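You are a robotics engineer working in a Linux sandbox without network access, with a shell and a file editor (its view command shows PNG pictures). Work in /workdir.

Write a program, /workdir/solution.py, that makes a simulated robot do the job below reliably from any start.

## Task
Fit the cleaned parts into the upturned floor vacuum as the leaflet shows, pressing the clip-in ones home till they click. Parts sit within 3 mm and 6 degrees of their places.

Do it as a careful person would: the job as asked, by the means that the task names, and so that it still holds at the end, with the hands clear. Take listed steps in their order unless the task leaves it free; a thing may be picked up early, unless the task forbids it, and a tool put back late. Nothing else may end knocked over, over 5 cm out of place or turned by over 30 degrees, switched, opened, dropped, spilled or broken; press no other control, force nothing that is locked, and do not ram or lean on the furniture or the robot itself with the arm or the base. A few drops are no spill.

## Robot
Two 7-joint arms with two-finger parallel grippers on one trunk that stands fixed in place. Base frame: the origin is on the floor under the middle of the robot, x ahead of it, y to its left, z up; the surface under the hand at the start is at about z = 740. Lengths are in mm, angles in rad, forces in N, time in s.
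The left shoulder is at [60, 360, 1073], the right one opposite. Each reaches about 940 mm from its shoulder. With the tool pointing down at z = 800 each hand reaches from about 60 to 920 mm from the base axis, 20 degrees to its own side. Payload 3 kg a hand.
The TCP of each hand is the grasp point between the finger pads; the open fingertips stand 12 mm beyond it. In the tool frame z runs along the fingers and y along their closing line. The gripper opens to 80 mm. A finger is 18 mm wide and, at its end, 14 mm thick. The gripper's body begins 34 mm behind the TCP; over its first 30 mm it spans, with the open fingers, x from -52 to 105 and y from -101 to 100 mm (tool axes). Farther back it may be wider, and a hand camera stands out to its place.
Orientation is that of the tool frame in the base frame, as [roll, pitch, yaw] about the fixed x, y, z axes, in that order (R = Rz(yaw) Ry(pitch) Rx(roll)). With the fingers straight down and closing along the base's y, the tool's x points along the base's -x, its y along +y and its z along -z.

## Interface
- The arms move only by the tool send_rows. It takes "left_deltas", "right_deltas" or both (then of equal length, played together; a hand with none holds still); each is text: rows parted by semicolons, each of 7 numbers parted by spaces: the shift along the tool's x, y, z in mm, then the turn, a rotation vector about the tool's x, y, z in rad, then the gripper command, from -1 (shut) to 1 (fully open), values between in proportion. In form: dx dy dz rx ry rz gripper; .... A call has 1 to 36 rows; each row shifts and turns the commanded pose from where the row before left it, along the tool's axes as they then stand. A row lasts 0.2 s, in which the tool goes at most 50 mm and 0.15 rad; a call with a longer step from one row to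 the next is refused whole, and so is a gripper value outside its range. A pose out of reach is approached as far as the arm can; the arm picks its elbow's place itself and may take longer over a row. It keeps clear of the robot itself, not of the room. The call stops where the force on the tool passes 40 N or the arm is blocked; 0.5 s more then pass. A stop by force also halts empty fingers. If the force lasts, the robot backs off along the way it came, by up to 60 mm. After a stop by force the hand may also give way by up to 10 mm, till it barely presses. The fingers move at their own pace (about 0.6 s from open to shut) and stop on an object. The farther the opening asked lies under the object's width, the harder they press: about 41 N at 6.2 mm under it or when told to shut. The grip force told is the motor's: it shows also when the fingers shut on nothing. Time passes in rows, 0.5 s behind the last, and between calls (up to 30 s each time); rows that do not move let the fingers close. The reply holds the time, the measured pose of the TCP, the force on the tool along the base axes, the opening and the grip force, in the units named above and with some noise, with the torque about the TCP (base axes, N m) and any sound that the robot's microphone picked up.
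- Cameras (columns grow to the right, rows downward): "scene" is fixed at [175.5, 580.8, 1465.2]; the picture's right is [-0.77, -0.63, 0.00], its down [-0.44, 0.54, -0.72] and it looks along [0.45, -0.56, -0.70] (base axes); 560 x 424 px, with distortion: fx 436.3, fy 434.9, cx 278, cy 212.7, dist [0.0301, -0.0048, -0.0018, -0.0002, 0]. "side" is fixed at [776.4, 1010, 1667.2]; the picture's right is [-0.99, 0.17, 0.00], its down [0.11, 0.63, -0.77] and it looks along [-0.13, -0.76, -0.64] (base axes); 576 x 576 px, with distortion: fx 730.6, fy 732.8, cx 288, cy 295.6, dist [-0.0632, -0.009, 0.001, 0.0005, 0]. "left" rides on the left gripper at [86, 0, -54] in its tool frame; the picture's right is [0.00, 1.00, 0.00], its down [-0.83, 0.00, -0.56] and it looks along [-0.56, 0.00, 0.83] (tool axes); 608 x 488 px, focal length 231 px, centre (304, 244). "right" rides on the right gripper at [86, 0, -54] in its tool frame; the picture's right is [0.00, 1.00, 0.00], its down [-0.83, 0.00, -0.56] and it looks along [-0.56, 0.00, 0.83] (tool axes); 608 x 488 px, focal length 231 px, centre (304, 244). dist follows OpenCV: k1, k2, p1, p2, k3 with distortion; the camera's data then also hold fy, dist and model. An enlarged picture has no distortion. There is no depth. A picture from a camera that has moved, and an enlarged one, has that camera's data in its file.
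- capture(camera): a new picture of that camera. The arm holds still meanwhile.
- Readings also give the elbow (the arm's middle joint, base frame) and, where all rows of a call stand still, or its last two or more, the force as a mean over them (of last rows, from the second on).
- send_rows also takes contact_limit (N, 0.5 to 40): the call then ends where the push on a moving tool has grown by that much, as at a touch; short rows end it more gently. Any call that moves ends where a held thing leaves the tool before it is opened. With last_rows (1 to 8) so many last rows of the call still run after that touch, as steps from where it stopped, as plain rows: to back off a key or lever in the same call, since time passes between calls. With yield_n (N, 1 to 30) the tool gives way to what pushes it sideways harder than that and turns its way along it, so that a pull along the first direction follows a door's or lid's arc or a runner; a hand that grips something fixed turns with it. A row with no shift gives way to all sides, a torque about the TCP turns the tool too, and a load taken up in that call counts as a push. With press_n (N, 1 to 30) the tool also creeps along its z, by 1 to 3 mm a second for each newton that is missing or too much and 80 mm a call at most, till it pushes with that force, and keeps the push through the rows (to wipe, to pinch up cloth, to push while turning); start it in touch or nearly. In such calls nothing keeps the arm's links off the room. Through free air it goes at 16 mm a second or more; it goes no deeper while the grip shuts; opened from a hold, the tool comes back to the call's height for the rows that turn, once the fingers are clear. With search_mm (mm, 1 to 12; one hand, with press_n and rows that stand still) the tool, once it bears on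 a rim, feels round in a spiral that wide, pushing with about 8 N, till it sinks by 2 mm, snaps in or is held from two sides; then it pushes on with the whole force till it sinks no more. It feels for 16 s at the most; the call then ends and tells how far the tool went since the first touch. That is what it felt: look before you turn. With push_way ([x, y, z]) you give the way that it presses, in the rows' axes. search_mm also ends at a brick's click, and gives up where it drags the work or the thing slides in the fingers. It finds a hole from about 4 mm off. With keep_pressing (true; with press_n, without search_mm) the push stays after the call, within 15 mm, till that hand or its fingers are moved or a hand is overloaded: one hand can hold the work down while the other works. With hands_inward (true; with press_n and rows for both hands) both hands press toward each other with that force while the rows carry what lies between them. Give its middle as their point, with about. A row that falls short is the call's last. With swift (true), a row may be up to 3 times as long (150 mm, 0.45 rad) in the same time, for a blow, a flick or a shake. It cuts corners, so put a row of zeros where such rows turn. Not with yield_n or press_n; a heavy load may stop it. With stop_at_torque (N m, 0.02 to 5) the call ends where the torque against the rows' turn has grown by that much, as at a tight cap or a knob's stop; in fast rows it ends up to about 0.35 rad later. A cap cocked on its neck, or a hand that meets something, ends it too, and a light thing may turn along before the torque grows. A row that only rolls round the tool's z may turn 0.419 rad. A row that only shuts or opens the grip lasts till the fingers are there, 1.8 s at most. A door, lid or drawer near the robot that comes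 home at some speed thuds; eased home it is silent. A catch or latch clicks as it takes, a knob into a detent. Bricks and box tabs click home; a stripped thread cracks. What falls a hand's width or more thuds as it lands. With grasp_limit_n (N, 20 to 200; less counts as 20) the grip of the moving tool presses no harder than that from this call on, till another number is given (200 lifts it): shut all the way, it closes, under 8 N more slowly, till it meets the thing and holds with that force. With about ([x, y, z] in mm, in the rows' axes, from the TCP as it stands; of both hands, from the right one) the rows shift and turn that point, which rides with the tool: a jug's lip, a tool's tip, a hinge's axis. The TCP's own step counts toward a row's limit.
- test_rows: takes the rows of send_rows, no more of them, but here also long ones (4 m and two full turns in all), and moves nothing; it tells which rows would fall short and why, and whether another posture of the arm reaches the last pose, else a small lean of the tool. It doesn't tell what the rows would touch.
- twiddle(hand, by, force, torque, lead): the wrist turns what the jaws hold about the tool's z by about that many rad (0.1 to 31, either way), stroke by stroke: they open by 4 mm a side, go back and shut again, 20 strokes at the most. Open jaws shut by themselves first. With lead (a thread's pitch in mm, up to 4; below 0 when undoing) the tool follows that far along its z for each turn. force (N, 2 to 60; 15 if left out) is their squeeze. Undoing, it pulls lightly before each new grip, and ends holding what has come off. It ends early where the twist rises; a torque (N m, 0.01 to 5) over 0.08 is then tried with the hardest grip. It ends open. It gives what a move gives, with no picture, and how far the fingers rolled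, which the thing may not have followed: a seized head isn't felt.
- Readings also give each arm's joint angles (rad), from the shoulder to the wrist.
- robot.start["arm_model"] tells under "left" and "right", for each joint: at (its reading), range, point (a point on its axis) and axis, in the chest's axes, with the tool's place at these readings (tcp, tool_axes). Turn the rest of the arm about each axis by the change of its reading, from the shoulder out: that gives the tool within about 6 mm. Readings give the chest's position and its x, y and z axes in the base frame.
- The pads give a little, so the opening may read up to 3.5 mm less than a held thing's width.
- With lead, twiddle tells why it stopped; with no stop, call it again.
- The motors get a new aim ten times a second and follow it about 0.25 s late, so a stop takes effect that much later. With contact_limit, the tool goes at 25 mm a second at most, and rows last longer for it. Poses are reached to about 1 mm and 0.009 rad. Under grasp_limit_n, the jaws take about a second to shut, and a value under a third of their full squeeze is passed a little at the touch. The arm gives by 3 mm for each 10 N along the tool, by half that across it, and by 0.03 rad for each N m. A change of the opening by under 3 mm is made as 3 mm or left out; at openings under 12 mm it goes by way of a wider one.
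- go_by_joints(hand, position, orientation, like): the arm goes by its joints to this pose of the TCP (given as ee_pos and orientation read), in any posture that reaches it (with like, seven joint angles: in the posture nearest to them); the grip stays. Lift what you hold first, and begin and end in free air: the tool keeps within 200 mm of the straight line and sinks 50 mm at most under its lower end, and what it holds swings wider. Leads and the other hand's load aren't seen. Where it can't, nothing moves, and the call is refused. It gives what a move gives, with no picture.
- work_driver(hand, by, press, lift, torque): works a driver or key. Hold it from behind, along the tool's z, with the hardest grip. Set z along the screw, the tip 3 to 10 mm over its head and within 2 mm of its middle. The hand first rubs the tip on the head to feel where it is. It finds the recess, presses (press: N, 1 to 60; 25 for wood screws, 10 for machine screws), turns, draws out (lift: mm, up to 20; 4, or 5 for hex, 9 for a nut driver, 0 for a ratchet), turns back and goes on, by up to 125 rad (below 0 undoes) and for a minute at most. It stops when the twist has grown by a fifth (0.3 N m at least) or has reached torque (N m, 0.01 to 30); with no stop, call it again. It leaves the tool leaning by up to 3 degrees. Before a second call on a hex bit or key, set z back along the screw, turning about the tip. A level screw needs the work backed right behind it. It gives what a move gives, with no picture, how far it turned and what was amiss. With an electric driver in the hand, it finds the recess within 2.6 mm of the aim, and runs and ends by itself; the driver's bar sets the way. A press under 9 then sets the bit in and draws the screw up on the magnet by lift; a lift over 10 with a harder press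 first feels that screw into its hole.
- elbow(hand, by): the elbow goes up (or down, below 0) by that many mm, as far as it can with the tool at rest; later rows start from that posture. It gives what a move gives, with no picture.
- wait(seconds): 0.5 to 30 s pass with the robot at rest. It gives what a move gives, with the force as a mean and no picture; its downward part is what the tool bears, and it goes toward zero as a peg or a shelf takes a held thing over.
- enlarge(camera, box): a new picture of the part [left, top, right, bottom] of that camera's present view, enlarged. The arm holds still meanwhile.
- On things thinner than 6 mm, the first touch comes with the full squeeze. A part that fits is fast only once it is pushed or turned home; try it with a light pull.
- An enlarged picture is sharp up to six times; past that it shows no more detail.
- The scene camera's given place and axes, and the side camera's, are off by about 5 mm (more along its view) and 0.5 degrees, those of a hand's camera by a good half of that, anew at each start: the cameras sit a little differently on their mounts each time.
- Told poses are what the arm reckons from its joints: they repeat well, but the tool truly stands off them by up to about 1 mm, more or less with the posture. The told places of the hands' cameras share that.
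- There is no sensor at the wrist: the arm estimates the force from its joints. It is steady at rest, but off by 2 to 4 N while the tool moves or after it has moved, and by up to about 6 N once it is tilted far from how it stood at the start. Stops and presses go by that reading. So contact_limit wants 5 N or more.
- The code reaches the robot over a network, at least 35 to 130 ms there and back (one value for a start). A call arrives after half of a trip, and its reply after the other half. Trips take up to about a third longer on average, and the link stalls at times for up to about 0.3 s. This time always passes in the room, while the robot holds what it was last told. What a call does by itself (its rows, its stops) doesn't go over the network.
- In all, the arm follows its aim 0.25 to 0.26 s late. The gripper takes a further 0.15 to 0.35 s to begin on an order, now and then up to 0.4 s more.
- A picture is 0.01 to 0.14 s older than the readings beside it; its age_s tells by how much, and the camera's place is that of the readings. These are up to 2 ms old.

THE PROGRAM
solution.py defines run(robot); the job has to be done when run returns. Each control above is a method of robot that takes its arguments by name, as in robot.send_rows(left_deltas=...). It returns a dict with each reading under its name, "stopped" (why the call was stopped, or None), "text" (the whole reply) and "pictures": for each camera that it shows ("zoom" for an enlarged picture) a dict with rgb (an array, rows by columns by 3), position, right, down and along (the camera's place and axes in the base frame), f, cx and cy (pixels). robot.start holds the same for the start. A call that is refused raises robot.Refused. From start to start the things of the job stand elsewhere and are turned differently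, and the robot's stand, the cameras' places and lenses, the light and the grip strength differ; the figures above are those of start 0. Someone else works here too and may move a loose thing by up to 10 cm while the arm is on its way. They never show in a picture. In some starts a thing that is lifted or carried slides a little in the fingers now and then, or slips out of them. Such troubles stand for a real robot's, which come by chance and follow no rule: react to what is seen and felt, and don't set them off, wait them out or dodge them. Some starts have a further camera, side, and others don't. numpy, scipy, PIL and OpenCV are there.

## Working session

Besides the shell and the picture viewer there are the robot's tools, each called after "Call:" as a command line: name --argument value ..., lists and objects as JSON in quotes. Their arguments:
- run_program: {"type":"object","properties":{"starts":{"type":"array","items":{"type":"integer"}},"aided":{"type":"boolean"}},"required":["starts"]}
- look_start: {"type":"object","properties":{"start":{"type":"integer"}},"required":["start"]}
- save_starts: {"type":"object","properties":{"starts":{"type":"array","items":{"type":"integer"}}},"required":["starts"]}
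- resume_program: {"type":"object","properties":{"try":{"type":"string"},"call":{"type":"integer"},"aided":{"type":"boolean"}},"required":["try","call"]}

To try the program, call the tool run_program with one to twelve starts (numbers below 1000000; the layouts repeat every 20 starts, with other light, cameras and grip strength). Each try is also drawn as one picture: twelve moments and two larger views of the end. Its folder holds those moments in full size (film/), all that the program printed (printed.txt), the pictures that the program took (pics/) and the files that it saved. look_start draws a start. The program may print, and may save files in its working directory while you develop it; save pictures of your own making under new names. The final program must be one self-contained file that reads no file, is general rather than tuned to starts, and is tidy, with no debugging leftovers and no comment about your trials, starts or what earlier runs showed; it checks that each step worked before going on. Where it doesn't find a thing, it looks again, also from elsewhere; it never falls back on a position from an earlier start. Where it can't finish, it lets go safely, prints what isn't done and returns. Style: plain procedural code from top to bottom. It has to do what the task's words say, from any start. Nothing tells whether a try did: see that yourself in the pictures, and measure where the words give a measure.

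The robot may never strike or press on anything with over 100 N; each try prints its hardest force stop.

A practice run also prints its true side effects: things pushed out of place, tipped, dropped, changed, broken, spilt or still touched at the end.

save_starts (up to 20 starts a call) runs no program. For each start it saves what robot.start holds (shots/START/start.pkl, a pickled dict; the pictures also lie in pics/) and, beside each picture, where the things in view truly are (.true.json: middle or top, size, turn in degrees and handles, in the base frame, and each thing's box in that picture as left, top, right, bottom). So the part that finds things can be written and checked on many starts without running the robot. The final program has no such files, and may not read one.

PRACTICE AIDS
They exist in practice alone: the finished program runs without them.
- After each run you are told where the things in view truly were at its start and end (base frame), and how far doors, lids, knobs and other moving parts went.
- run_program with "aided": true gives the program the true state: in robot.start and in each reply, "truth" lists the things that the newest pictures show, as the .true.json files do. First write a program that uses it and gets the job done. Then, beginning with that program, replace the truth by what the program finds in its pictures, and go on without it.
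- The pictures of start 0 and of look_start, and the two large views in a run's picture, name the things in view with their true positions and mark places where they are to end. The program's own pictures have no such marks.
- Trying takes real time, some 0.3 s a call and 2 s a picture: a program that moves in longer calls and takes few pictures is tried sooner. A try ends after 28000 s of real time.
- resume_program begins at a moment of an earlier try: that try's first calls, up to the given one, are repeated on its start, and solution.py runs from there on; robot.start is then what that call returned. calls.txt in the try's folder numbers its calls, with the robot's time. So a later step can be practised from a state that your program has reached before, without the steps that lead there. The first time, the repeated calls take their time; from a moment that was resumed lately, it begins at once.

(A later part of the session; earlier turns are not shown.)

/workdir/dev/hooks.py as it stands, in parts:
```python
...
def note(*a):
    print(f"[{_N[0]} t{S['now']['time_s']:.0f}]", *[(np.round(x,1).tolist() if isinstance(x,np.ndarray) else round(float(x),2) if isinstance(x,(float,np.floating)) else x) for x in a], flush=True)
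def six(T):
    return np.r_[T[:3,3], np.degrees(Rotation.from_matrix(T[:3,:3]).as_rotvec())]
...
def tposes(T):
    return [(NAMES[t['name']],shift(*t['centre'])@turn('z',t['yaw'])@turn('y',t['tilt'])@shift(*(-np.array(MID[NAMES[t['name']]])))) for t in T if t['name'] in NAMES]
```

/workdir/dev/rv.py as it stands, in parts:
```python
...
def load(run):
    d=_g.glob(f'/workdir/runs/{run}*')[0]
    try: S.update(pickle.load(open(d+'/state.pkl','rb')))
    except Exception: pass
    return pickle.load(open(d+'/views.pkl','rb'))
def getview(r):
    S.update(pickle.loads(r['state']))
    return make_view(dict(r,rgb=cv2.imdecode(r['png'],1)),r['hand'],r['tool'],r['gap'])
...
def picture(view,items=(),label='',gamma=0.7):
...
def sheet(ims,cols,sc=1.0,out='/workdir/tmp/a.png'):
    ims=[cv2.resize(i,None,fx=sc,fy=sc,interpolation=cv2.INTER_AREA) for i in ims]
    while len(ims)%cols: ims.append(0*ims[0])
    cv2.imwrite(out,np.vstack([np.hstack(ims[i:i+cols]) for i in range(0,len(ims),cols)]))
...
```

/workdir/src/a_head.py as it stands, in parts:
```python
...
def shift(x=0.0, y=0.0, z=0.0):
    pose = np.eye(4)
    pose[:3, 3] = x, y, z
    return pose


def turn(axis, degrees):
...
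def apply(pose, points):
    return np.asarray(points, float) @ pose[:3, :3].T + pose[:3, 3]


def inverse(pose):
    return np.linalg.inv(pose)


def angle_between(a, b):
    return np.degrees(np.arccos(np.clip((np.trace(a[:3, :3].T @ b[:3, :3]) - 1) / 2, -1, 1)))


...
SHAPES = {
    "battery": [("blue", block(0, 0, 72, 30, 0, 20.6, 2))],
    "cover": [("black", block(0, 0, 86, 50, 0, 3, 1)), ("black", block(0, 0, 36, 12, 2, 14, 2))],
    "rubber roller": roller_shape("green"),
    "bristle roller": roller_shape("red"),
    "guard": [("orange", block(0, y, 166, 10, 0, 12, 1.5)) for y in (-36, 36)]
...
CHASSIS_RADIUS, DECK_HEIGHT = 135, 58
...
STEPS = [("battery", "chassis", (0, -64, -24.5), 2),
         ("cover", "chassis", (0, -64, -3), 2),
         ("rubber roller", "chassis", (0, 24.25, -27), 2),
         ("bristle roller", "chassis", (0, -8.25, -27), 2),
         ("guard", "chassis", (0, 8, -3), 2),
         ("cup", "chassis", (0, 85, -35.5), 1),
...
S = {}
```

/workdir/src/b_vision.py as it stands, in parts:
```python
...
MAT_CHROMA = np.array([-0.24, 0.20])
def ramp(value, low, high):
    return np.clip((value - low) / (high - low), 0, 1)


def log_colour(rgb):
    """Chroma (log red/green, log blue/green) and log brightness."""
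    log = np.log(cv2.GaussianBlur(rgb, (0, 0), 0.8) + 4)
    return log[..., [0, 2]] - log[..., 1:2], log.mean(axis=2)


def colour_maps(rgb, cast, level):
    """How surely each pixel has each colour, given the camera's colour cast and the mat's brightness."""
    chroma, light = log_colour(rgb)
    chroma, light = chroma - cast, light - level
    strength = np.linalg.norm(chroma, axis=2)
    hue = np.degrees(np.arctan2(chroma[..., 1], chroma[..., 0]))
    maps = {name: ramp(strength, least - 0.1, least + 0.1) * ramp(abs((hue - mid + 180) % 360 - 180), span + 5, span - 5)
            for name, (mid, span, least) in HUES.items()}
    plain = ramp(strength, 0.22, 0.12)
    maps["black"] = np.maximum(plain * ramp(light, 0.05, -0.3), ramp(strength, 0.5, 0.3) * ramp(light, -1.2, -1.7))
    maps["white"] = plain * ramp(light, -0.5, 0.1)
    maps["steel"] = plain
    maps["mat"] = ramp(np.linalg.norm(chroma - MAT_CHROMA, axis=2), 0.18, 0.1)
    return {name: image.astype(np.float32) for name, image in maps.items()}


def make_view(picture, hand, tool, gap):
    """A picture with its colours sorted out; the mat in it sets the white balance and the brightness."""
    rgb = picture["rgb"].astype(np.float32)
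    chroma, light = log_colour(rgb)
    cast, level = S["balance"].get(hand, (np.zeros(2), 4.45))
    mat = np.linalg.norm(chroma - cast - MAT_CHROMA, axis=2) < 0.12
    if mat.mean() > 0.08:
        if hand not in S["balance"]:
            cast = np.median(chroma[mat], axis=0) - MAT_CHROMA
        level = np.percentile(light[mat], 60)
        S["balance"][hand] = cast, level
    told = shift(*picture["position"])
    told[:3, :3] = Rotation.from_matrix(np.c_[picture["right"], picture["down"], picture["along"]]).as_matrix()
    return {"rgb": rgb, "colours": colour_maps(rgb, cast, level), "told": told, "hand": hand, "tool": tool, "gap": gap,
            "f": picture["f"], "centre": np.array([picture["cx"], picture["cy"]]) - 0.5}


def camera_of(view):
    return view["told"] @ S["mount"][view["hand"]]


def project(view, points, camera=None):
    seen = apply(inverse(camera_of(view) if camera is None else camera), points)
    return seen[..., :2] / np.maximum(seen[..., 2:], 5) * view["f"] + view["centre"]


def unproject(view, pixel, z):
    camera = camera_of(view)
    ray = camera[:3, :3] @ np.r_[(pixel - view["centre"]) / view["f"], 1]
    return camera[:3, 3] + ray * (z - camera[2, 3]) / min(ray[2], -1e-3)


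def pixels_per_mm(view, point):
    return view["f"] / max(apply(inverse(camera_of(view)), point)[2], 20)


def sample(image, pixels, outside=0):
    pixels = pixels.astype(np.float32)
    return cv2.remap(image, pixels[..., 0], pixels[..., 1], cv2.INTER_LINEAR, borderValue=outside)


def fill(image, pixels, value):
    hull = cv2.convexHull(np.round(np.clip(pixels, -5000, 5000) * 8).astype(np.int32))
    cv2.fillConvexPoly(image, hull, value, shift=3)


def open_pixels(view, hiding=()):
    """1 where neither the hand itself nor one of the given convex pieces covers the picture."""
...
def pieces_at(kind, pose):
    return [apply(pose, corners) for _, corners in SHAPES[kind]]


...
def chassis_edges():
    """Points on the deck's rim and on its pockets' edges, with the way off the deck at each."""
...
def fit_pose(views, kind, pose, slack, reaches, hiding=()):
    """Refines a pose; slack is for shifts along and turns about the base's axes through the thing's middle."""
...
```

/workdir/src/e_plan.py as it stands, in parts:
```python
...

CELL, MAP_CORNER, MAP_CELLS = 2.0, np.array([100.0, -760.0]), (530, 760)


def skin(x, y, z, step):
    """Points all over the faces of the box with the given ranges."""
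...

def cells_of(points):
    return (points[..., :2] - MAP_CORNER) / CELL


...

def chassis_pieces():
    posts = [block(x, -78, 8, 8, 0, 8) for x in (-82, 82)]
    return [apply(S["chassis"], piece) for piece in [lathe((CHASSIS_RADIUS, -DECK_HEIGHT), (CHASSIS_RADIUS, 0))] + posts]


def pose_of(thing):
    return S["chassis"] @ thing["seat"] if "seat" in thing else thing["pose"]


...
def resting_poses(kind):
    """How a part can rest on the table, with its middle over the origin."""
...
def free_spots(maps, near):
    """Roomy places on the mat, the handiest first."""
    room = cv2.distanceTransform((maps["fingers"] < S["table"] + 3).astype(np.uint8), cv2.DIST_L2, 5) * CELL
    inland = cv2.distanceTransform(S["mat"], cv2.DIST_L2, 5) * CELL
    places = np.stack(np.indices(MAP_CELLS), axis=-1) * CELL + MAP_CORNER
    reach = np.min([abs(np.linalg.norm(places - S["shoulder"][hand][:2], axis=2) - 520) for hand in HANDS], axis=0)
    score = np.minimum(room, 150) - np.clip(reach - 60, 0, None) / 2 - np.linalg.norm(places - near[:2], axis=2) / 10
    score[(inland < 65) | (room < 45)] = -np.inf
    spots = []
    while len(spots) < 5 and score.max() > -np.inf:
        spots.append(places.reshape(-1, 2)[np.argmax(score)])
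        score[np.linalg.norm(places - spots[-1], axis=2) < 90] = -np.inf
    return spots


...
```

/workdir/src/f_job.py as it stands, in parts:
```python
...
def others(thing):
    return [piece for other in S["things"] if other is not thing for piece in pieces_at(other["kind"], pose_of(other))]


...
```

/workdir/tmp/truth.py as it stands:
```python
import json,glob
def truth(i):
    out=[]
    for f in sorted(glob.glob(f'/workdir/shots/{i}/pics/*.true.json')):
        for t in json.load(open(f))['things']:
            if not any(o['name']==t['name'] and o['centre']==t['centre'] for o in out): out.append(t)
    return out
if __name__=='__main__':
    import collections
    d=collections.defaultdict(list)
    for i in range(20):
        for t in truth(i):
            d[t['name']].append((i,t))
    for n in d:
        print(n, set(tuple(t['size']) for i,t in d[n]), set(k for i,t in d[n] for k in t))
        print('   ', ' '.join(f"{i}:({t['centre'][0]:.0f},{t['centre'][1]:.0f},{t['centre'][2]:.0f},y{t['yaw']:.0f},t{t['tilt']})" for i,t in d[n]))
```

View /workdir/tmp/a.png

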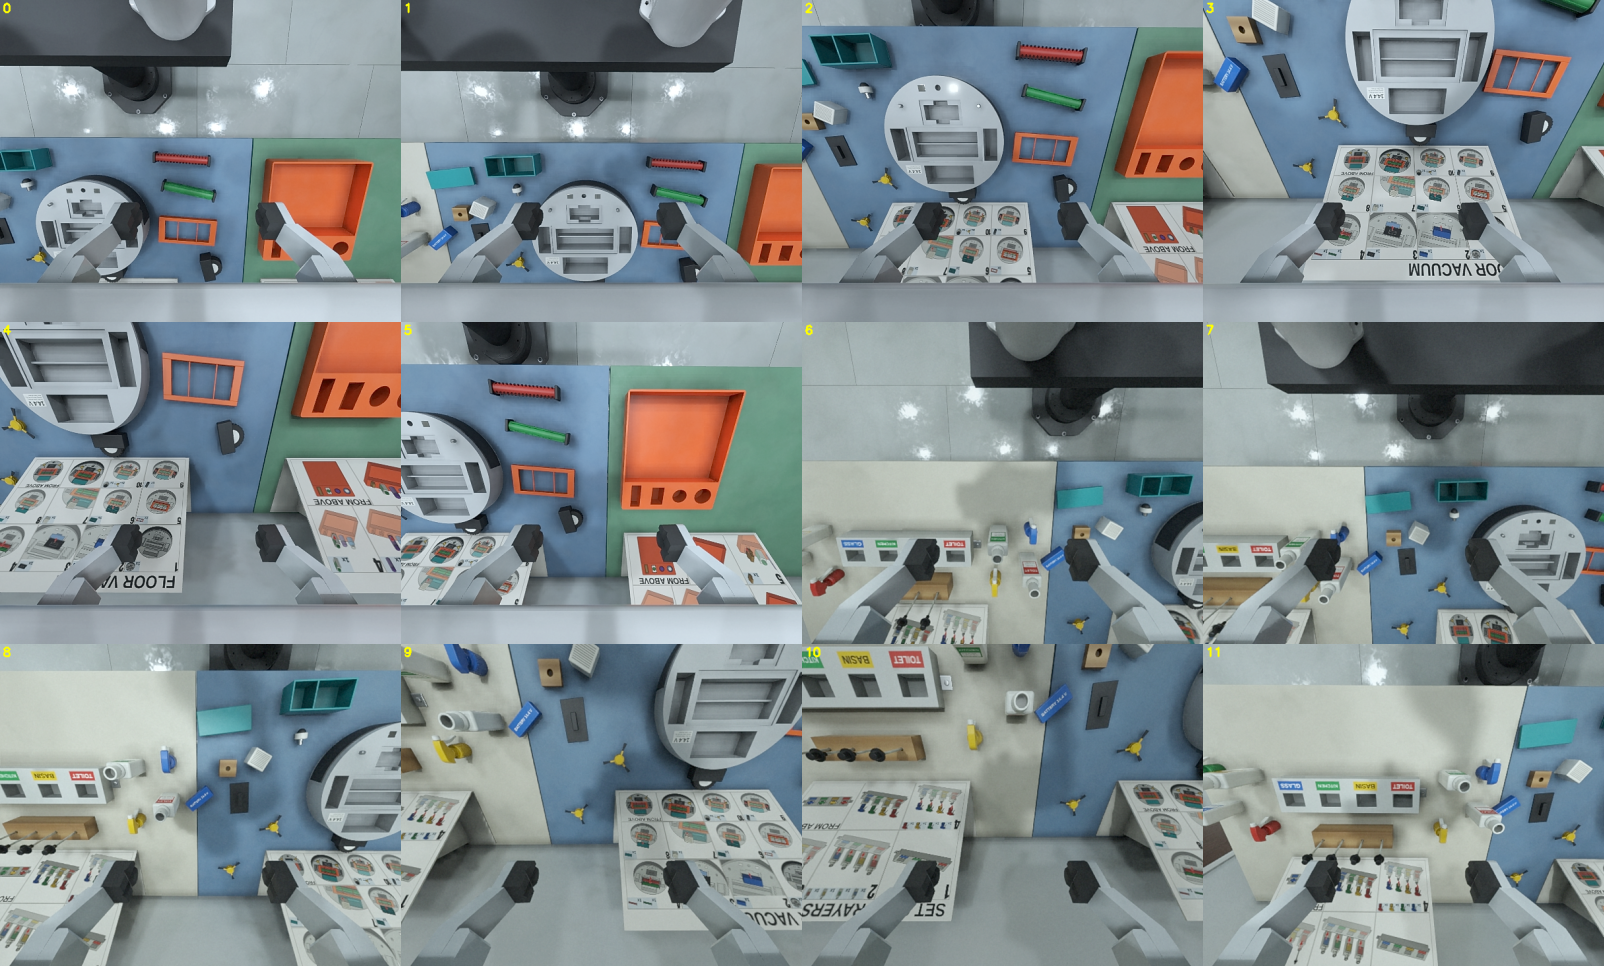

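```bash
cd /workdir && python3 - <<'EOF'
p='src/b_vision.py'; s=open(p).read()
s=s.replace('''def colour_maps(rgb, cast, level):
    """How surely each pixel has each colour, given the camera's colour cast and the mat's brightness."""
    chroma, light = log_colour(rgb)
    chroma, light = chroma - cast, light - level
''','''def colour_maps(chroma, light):
    """How surely each pixel has each colour; light is the log brightness over the mat's."""
''').replace('''    return {"rgb": rgb, "colours": colour_maps(rgb, cast, level), "told": told, "hand": hand, "tool": tool, "gap": gap,
            "f": picture["f"], "centre": np.array([picture["cx"], picture["cy"]]) - 0.5}''','''    return {"rgb": rgb, "chroma": chroma - cast, "light": light - level, "colours": colour_maps(chroma - cast, light - level),
            "hand": hand, "tool": tool, "gap": gap, "told": told, "f": picture["f"],
            "centre": np.array([picture["cx"], picture["cy"]]) - 0.5}''')
i=s.index('def unproject'); j=s.index('def pixels_per_mm'); s=s[:i]+s[j:]
open(p,'w').write(s)
p='src/e_plan.py'; s=open(p).read()
s=s.replace('CELL, MAP_CORNER, MAP_CELLS = 2.0, np.array([100.0, -760.0]), (530, 760)\n\n\n','')
a=s.index('def cells_of'); b=s.index('def chassis_pieces'); s=s[:a]+s[b:]
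s=s.replace("    places = np.stack(np.indices(MAP_CELLS), axis=-1) * CELL + MAP_CORNER\n","").replace("places","PLAN").replace("Roomy PLAN","Roomy places")
open(p,'w').write(s)
EOF
cat > src/c_find.py <<'EOF'


# ---------------------------------------------------------------- finding things in a plan of the table

CELL, MAP_CORNER, MAP_CELLS = 2.0, np.array([100.0, -760.0]), (530, 760)
PLAN = np.stack(np.indices(MAP_CELLS), axis=-1) * CELL + MAP_CORNER
LEAFLET_DEPTH, LEAFLET_HEIGHT = 193, 265


def cells_of(points):
    return (points[..., :2] - MAP_CORNER) / CELL


def disc(radius):
    return cv2.getStructuringElement(cv2.MORPH_ELLIPSE, (2 * int(round(radius / CELL)) + 1,) * 2)


def lay_flat(view, image, z):
    """An image of the view as it falls on the level z of the plan."""
    lens = np.array([[view["f"], 0, view["centre"][0]], [0, view["f"], view["centre"][1]], [0, 0, 1]])
    level = np.array([[0, CELL, MAP_CORNER[0]], [CELL, 0, MAP_CORNER[1]], [0, 0, z], [0, 0, 1]])
    return cv2.warpPerspective(image, lens @ inverse(camera_of(view))[:3] @ level, MAP_CELLS[::-1],
                               flags=cv2.INTER_LINEAR | cv2.WARP_INVERSE_MAP)


def plan_of(views, images, z):
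    """The mean of the views' images on the level z; steep views count most."""
    total, weights = np.zeros((2, *MAP_CELLS), np.float32)
    for view, image in zip(views, images):
        eye = camera_of(view)[:3, 3]
        slant = np.hypot(PLAN[:, :1, 0] - eye[0], PLAN[:1, :, 1] - eye[1]) / max(eye[2] - z, 1)
        weight = lay_flat(view, open_pixels(view).astype(np.float32), z) * ramp(slant, 1.6, 0.3).astype(np.float32) ** 2
        total += weight * lay_flat(view, image, z)
        weights += weight
    return total / (weights + 0.01)


def colour_plan(views, colour, z):
    return plan_of(views, [view["colours"][colour] for view in views], z)


def largest_patch(mask):
    _, labels, stats, _ = cv2.connectedComponentsWithStats(mask.astype(np.uint8))
    return labels == 1 + np.argmax(stats[1:, cv2.CC_STAT_AREA]) if len(stats) > 1 else labels > 0


def find_mat(views):
    seen = cv2.morphologyEx((colour_plan(views, "mat", S["table"]) > 0.5).astype(np.uint8), cv2.MORPH_OPEN, disc(8))
    seen = seen & largest_patch(cv2.dilate(seen, disc(50)))
    mat = np.zeros(MAP_CELLS, np.uint8)
    if seen.any():
        fill(mat, np.argwhere(seen)[:, ::-1], 1)
    return mat


def facing(views, point, count):
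    """The views that show a point best."""
    rated = []
    for view in views:
        camera = camera_of(view)
        if sample(open_pixels(view), project(view, [[point]]))[0, 0]:
            rated.append((np.linalg.norm((point - camera[:3, 3]) * [2, 2, 1]), view))
    return [view for _, view in sorted(rated, key=lambda entry: entry[0])[:count]]


def find_chassis(views):
    """The chassis' pose from its round grey deck and the pattern of its pockets, or None."""
    z = S["table"] + DECK_HEIGHT
    radius = np.hypot(*(np.indices((161, 161)) - 80)) * CELL
    inside, outside = abs(radius - CHASSIS_RADIUS + 10) < 7, abs(radius - CHASSIS_RADIUS - 12) < 7
    score = cv2.filter2D(colour_plan(views, "white", z), -1, inside / inside.sum() - outside / outside.sum()) * S["mat"]
    centre = shift(*PLAN.reshape(-1, 2)[np.argmax(score)], z)
    light = plan_of(views, [view["light"] for view in views], z)
    points, ways = chassis_edges()

    def contrast(pose):
        deck, off = (sample(light, cells_of(apply(pose, points + side * ways))[None, :, ::-1]) for side in (-3, 3))
        return -np.mean(np.clip(deck - off, -0.3, 0.3))

    views = facing(views, centre[:3, 3], 5)
    guesses = sorted((centre @ turn("z", yaw) for yaw in range(0, 360, 2)), key=contrast)
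    other = next(pose for pose in guesses if angle_between(pose, guesses[0]) > 20)
    fits = [fit_pose(views, "chassis", pose, [6, 6, 6, .01, .01, 4], (7, 5, 3)) for pose in (guesses[0], other)]
    note("chassis found", score.max(), [(round(contrast(p), 3), round(s, 2)) for p, s in fits])  #DEV
    pose, support = max(fits, key=lambda fit: fit[1])
    return pose if score.max() > 0.4 and support > 0.5 else None


def top_view(kind, pose):
    """A part seen from above: for each of its colours a template of the cells in that colour, and its usual height."""
    colours = sorted({colour for colour, _ in SHAPES[kind]} - {"steel"})
    pieces = sorted(zip(pieces_at(kind, pose), SHAPES[kind]), key=lambda entry: entry[0][:, 2].max())
    half = int(max(np.linalg.norm(corners[:, :2], axis=1).max() for corners, _ in pieces) / CELL) + 8
    labels, heights = np.zeros((2, 8 * half + 4, 8 * half + 4), np.float32)
    for corners, (colour, _) in pieces:
        pixels = corners[:, 1::-1] / CELL * 4 + 4 * half + 1.5
        fill(labels, pixels, colours.index(colour) + 1 if colour in colours else -1)
        fill(heights, pixels, float(corners[:, 2].max()))
    whole, *shares = (cv2.resize(mask.astype(np.float32), (2 * half + 1,) * 2, interpolation=cv2.INTER_AREA)
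                      for mask in [labels != 0] + [labels == index + 1 for index in range(len(colours))])
    ring = cv2.dilate(whole, disc(12)) - cv2.dilate(whole, disc(2))
    weights = np.sqrt([share.sum() for share in shares])
    return ({colour: (share / share.sum() - ring / ring.sum()) * weight / weights.sum()
             for colour, share, weight in zip(colours, shares, weights) if weight > 1}, np.median(heights[labels != 0]))


def guesses_for(views, kind, rest, floor, region):
    """The poses in a region of the plan at which a part, resting so on the level `floor`, matches the colours best."""
    templates, height = top_view(kind, rest)
    rows, columns = (slice(max(cells.min() - 50, 0), cells.max() + 50) for cells in np.nonzero(region))
    plans = {colour: colour_plan(views, colour, floor + height - 2)[rows, columns] for colour in templates}
    yaws = np.arange(0, 360, 10)
    scores = np.array([sum(cv2.filter2D(plans[colour], -1, template, borderType=cv2.BORDER_CONSTANT)
                           for colour, template in top_view(kind, turn("z", yaw) @ rest)[0].items() if colour in plans)
                       for yaw in yaws])
    best, places, poses = scores.max(axis=0) * region[rows, columns], PLAN[rows, columns], []
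    while len(poses) < 4 and best.max() > 0.2:
        row, column = np.unravel_index(np.argmax(best), best.shape)
        poses.append(shift(*places[row, column], floor) @ turn("z", yaws[np.argmax(scores[:, row, column])]) @ rest)
        best[np.linalg.norm(places - places[row, column], axis=2) < 40] = 0
    return poses


def silhouette(view, pieces):
    mask = np.zeros(view["rgb"].shape[:2], np.uint8)
    for piece in pieces:
        fill(mask, project(view, piece), 1)
    return mask


def own_colours(view, kind):
    return np.max([view["colours"][colour] for colour, _ in SHAPES[kind] if colour != "steel"], axis=0)


def likeness(view, kind, pose, hiding=()):
    """How far a part's colours fill its silhouette and end there: up to 1, or None if it is out of sight."""
    mask, shown = silhouette(view, pieces_at(kind, pose)), open_pixels(view, hiding) > 0
    if np.sum(shown & (mask > 0)) <= 0.3 * mask.sum() or mask.sum() < 30:
        return None
    distance = cv2.distanceTransform(1 - mask, cv2.DIST_L2, 3) / pixels_per_mm(view, pose[:3, 3])
    ring = shown & (distance > 2.5) & (distance < 9)
    rated = []
    for colour in {colour for colour, _ in SHAPES[kind]} - {"steel"}:
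        area = shown & (silhouette(view, [apply(pose, corners) for name, corners in SHAPES[kind] if name == colour]) > 0)
        rated.append(view["colours"][colour][area].mean() if area.any() else 1.0)
    own = own_colours(view, kind)
    return float((own[shown & (mask > 0)].mean() - own[ring].sum() / max(ring.sum(), 1)) * ramp(min(rated), -0.1, 0.1))


def middle_of(kind, pose):
    corners = np.vstack([corners for _, corners in SHAPES[kind]])
    return apply(pose, np.zeros(3) + [0, 0, corners[:, 2].max() / 2])


def sightings(views, kind, floor, region):
    """Poses at which the views may show a part of this kind, each with how sure that is."""
    found = []
    for rest in resting_poses(kind):
        for pose in guesses_for(views, kind, rest, floor, region):
            near = facing(views, middle_of(kind, pose), 4)
            pose, support = fit_pose(near, kind, pose, [6, 6, .01, .01, .01, 8], (7, 5, 3, 2))
            rated = [value for value in (likeness(view, kind, pose) for view in near) if value is not None]
            if rated:
                found.append({"kind": kind, "pose": pose, "sure": np.mean(rated) * support})
    return found


def footprint(pieces, margin=0):
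    mask = np.zeros(MAP_CELLS, np.uint8)
    for piece in pieces:
        fill(mask, cells_of(piece)[:, ::-1], 1)
    return cv2.dilate(mask, disc(margin))


def find_parts(views, kinds, region):
    """Adds to the known things those of the listed kinds that the views show in a region of the table."""
    region = region & cv2.dilate(S["mat"], disc(60)) & (1 - footprint(chassis_pieces(), 4))
    found = [thing for kind in set(kinds) for thing in sightings(views, kind, S["table"], region)] if region.any() else []
    kinds = list(kinds)
    for thing in sorted(found, key=lambda thing: -thing["sure"]):
        taken = footprint(others(None))
        own = footprint(pieces_at(thing["kind"], thing["pose"]))
        S.setdefault("log", []).append(dict(thing, over=np.sum(own & taken) / own.sum()))  #DEV
        if thing["kind"] in kinds and thing["sure"] > 0.25 and np.sum(own & taken) < 0.2 * own.sum():
            kinds.remove(thing["kind"])
            S["things"].append(thing)


def map_clutter(views):
    """The height of all else on the tables, from the lines of sight that reach a table top or a known thing."""
    (front, right), (back, left) = PLAN[S["mat"] > 0].min(axis=0), PLAN[S["mat"] > 0].max(axis=0)
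    chroma = np.dstack([plan_of(views, [view["chroma"][..., k] for view in views], S["table"]) for k in (0, 1)])
    strips = [(abs(PLAN[..., 1] - y) < 15) & (abs(PLAN[..., 0] - front - 170) < 150) for y in (right - 28, left + 28)]
    tops = [MAT_CHROMA] + [np.median(chroma[strip], axis=0) for strip in strips if strip.any()]
    clear = []
    for view in views:
        free = np.zeros(view["rgb"].shape[:2], np.uint8)
        for top in tops:
            free |= np.linalg.norm(cv2.blur(view["chroma"], (3, 3)) - top, axis=2) < 0.04 + 0.2 * np.linalg.norm(top)
        free = cv2.morphologyEx(free, cv2.MORPH_OPEN, np.ones((4, 4))) | silhouette(view, chassis_pieces())
        for thing in S["things"]:
            shown = silhouette(view, pieces_at(thing["kind"], pose_of(thing))) & (own_colours(view, thing["kind"]) > 0.2)
            free |= cv2.dilate(shown, np.ones((5, 5)))
        clear.append(255 * (free & open_pixels(view)))
    heights, solid = np.zeros(MAP_CELLS, np.float32), np.ones(MAP_CELLS, bool)
    for level in range(0, 280, 8):
        for view, free in zip(views, clear):
            solid &= lay_flat(view, free, S["table"] + level) < 200
        heights[solid] = level + 8
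    heights = cv2.morphologyEx(heights, cv2.MORPH_OPEN, disc(4))
    heights = np.maximum(cv2.morphologyEx(heights, cv2.MORPH_CLOSE, disc(8)), cv2.dilate(heights, disc(2)))
    heights[PLAN[..., 0] < front + 12] = 0
    heights[PLAN[..., 0] > back] = 700
    leaflet = PLAN[largest_patch((heights > 100) & (cv2.erode(S["mat"], disc(16)) > 0))]
    if len(leaflet) > 2000:
        foot = np.percentile([leaflet[leaflet[:, 1] == y, 0].min() for y in np.unique(leaflet[:, 1])], 25)
        low, high = leaflet[leaflet[:, 0] < foot + 30, 1].min() - 4, leaflet[leaflet[:, 0] < foot + 30, 1].max() + 4
        behind = (PLAN[..., 0] > foot - 8) & (PLAN[..., 0] <= back) & (PLAN[..., 1] > low - 8) & (PLAN[..., 1] < high + 8)
        heights[behind] = (LEAFLET_HEIGHT * ramp(PLAN[..., 0], foot - 4, foot - 4 + LEAFLET_DEPTH))[behind]
        note("leaflet", foot, low, high, "mat", front, back, right, left)  #DEV
    return heights
EOF
cat > tmp/t4.py <<'EOF'
exec(open('/workdir/dev/rv.py').read())
import time
ims=[]
for st in sys.argv[1:]:
    t0=time.time()
    R=load(f'011_start{st}'); views=[getview(r) for r in R]
    S.update(table=740.,things=[],log=[]); S['mat']=find_mat(views)
    S['chassis']=find_chassis(views); T=tposes(truth(int(st)%20))
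    print(st,'chassis err',six(inverse([p for k,p in T if k=='chassis'][0])@S['chassis']).round(1))
    find_parts(views,[s[0] for s in STEPS],np.ones(MAP_CELLS,np.uint8))
    def err(th):
        k=th['kind']; return min(((np.linalg.norm(middle_of(k,p)-middle_of(k,th['pose'])),angle_between(p,th['pose'])) for kk,p in T if kk==k))
    print('  ',len(S['things']),' '.join(f"{t['kind'][:4]}:{t['sure']:.2f}({err(t)[0]:.0f},{err(t)[1]:.0f})" for t in S['things']))
    print('   false:',' '.join(f"{t['kind'][:4]}:{t['sure']:.2f}/{t['over']:.1f}" for t in S['log'] if t['sure']>0.12 and not any(t['pose'] is u['pose'] for u in S['things'])))
    t1=time.time(); H=map_clutter(views); print('   secs',round(t1-t0,1),round(time.time()-t1,1))
    rgb=np.dstack([plan_of(views,[v['rgb'][...,k] for v in views],745) for k in (2,1,0)]).astype(np.uint8)
    hm=cv2.applyColorMap(np.clip(H*1.2,0,255).astype(np.uint8),cv2.COLORMAP_JET); hm[H==0]=rgb[H==0]
    for t in S['things']:
        c,_=cv2.findContours(footprint(pieces_at(t['kind'],t['pose'])),cv2.RETR_LIST,cv2.CHAIN_APPROX_NONE); cv2.drawContours(hm,c,-1,(255,0,255),1)
    ims.append(np.ascontiguousarray(hm[::-1,::-1]))
sheet(ims,2,1.0 if len(ims)<5 else 0.6)
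EOF
python3 tmp/t4.py 38 20 22 36
```

```text
[0 t0] chassis found 0.93 [(np.float32(-0.225), 0.76), (np.float32(-0.095), 0.31)]
38 chassis err [ 2.  -2.5 -2.4 -0.  -0.  -0.1]
   8 bris:0.59(3,180) rubb:0.58(4,180) whee:0.58(4,0) cup:0.48(3,180) guar:0.47(3,180) cove:0.38(3,0) filt:0.32(3,180) lid:0.28(1,0)
   false: cast:0.24/0.0 batt:0.23/0.0 cove:0.19/0.8 cup:0.19/0.7 whee:0.18/1.0 cup:0.17/0.9 whee:0.16/0.0 lid:0.14/1.0
   secs 23.5 2.0
[0 t0] chassis found 0.92 [(np.float32(-0.216), 0.68), (np.float32(-0.088), 0.3)]
20 chassis err [-0.1 -2.4  2.3 -0.   0.  -0.5]
   10 whee:0.56(4,1) batt:0.55(2,180) cup:0.51(3,0) lid:0.50(2,180) guar:0.44(4,180) cove:0.43(3,180) bris:0.36(4,180) rubb:0.36(2,180) whee:0.32(5,2) cast:0.32(2,1)
   false: whee:0.31/1.0 brus:0.25/0.0 lid:0.22/1.0 cove:0.22/0.8 brus:0.19/0.0 cove:0.19/0.8 cup:0.17/0.6 whee:0.16/1.0 filt:0.16/0.0 cup:0.15/0.9 cup:0.12/0.6
   secs 20.6 1.7
[0 t0] chassis found 0.91 [(np.float32(-0.228), 0.68), (np.float32(-0.1), 0.31)]
22 chassis err [ 0.7 -1.7 -0.3 -0.   0.  -0.1]
   13 cove:0.80(0,180) filt:0.65(1,1) lid:0.63(1,0) rubb:0.62(2,180) whee:0.62(2,41) bris:0.56(2,180) cup:0.55(1,180) cast:0.53(1,0) whee:0.47(2,179) guar:0.45(2,180) brus:0.42(2,1) brus:0.31(0,120) batt:0.26(1,180)
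   false: cup:0.23/1.0 lid:0.19/1.0 lid:0.18/0.7 cove:0.15/0.5 whee:0.15/0.6 lid:0.13/0.7 cup:0.12/0.7 filt:0.12/0.0
   secs 18.6 1.5
[0 t0] chassis found 0.9 [(np.float32(-0.196), 0.79), (np.float32(-0.103), 0.45)]
36 chassis err [ 2.6 -1.4  4.9  0.   0.   0.2]
   12 lid:0.79(3,179) cove:0.74(2,0) filt:0.74(3,0) cup:0.71(4,179) bris:0.68(4,0) rubb:0.61(4,179) whee:0.59(5,179) cast:0.59(3,0) whee:0.54(7,0) batt:0.51(3,179) brus:0.47(3,0) guar:0.33(4,180)
   false: whee:0.22/1.0 whee:0.21/0.6 cove:0.21/0.8 brus:0.20/0.0 lid:0.19/0.9 lid:0.18/0.7 cup:0.17/0.7 cup:0.14/0.9 bris:0.14/0.7 bris:0.14/0.7 cove:0.13/0.5 cup:0.12/0.7
   secs 18.0 1.8
```

View /workdir/tmp/a.png

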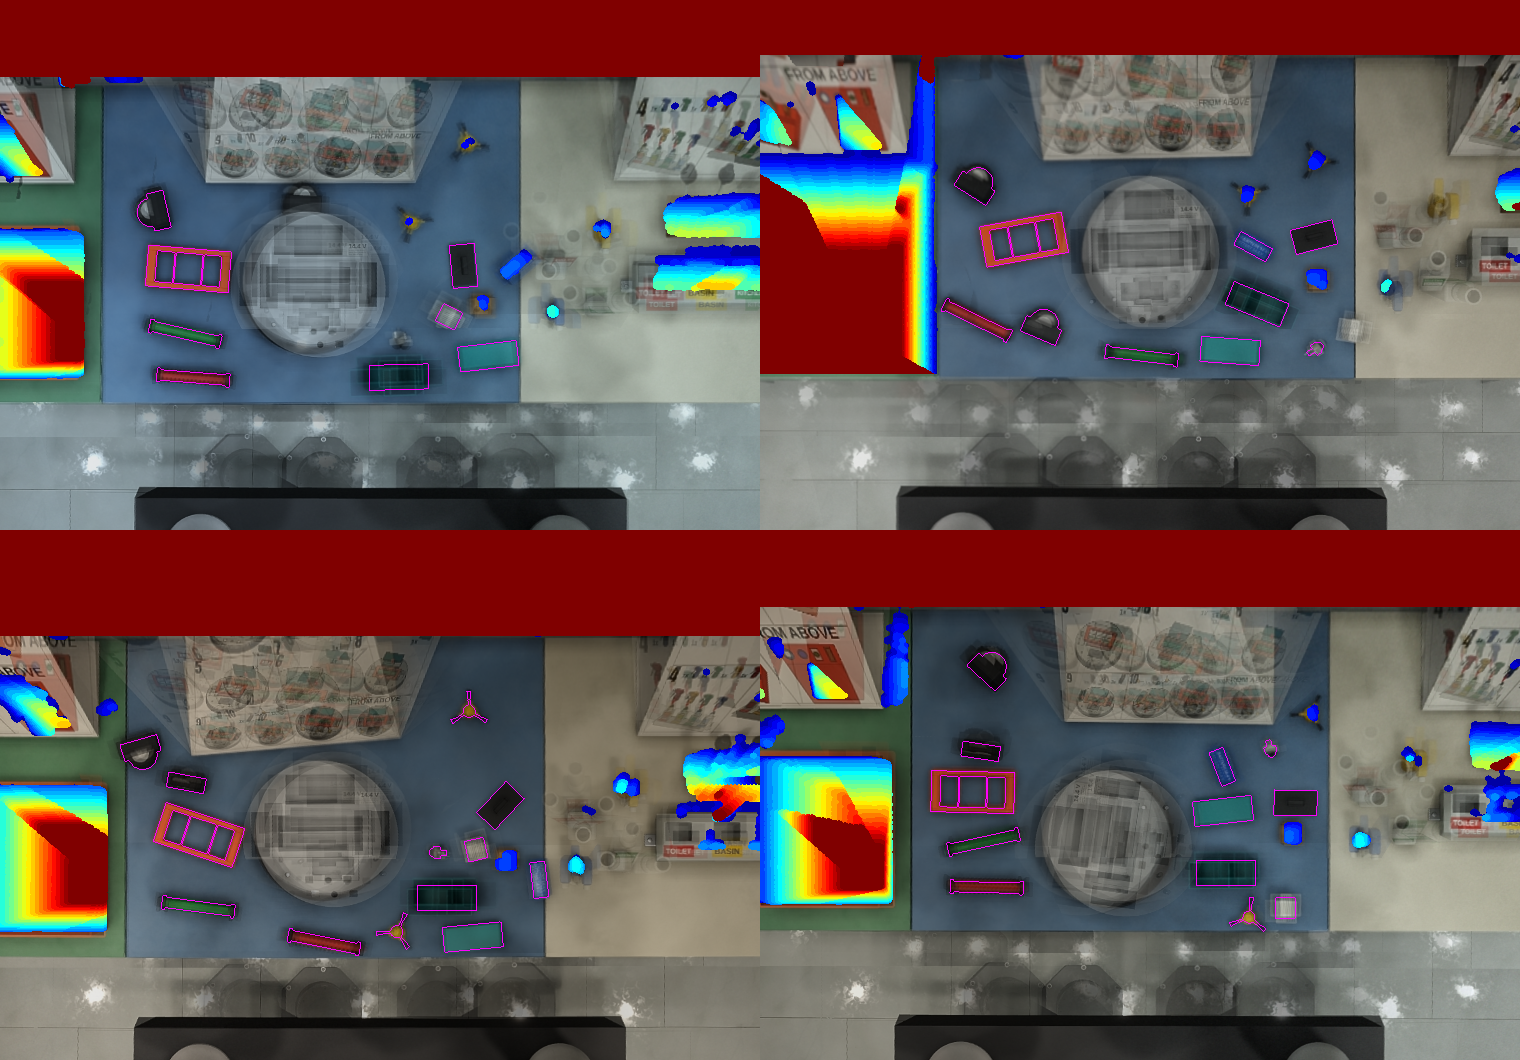

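```bash
cd /workdir && cat > tmp/t5.py <<'EOF'
exec(open('/workdir/dev/rv.py').read())
ims=[]
for st in (38,20,22,36,30,31):
    R=load(f'011_start{st}'); v=getview(R[11]); 
    b=cv2.blur(v['chroma'],(3,3))
    ims.append(picture(v,label=st)[60:400,100:608])
    im=np.clip(np.dstack([b[...,1]*500+160,0*b[...,0]+128,b[...,0]*500+128]),0,255).astype(np.uint8)
    ims.append(cv2.applyColorMap(np.clip((b[...,1]-0.5*b[...,0]+0.3)*600,0,255).astype(np.uint8),cv2.COLORMAP_TURBO)[60:400,100:608])
    T=truth(st%20); 
    P=[t['centre'] for t in T if 'bottle' in t['name']]
    u=project(v,np.array([[400,-560,740.]]+[[p[0],p[1],850] for p in P])).astype(int)
    print(st,[np.round(np.median(b[y-3:y+4,x-3:x+4].reshape(-1,2),0),3) for x,y in u])
sheet(ims,4,0.78)
EOF
python3 tmp/t5.py
```

```text
38 [array([ 0.031, -0.059])]
20 [array([ 0.006, -0.046])]
22 [array([ 0.045, -0.099])]
36 [array([ 0.064, -0.088])]
30 [array([ 0.044, -0.082]), array([ 0.005, -0.044])]
31 [array([ 0.043, -0.091]), array([ 0.02 , -0.057])]
```

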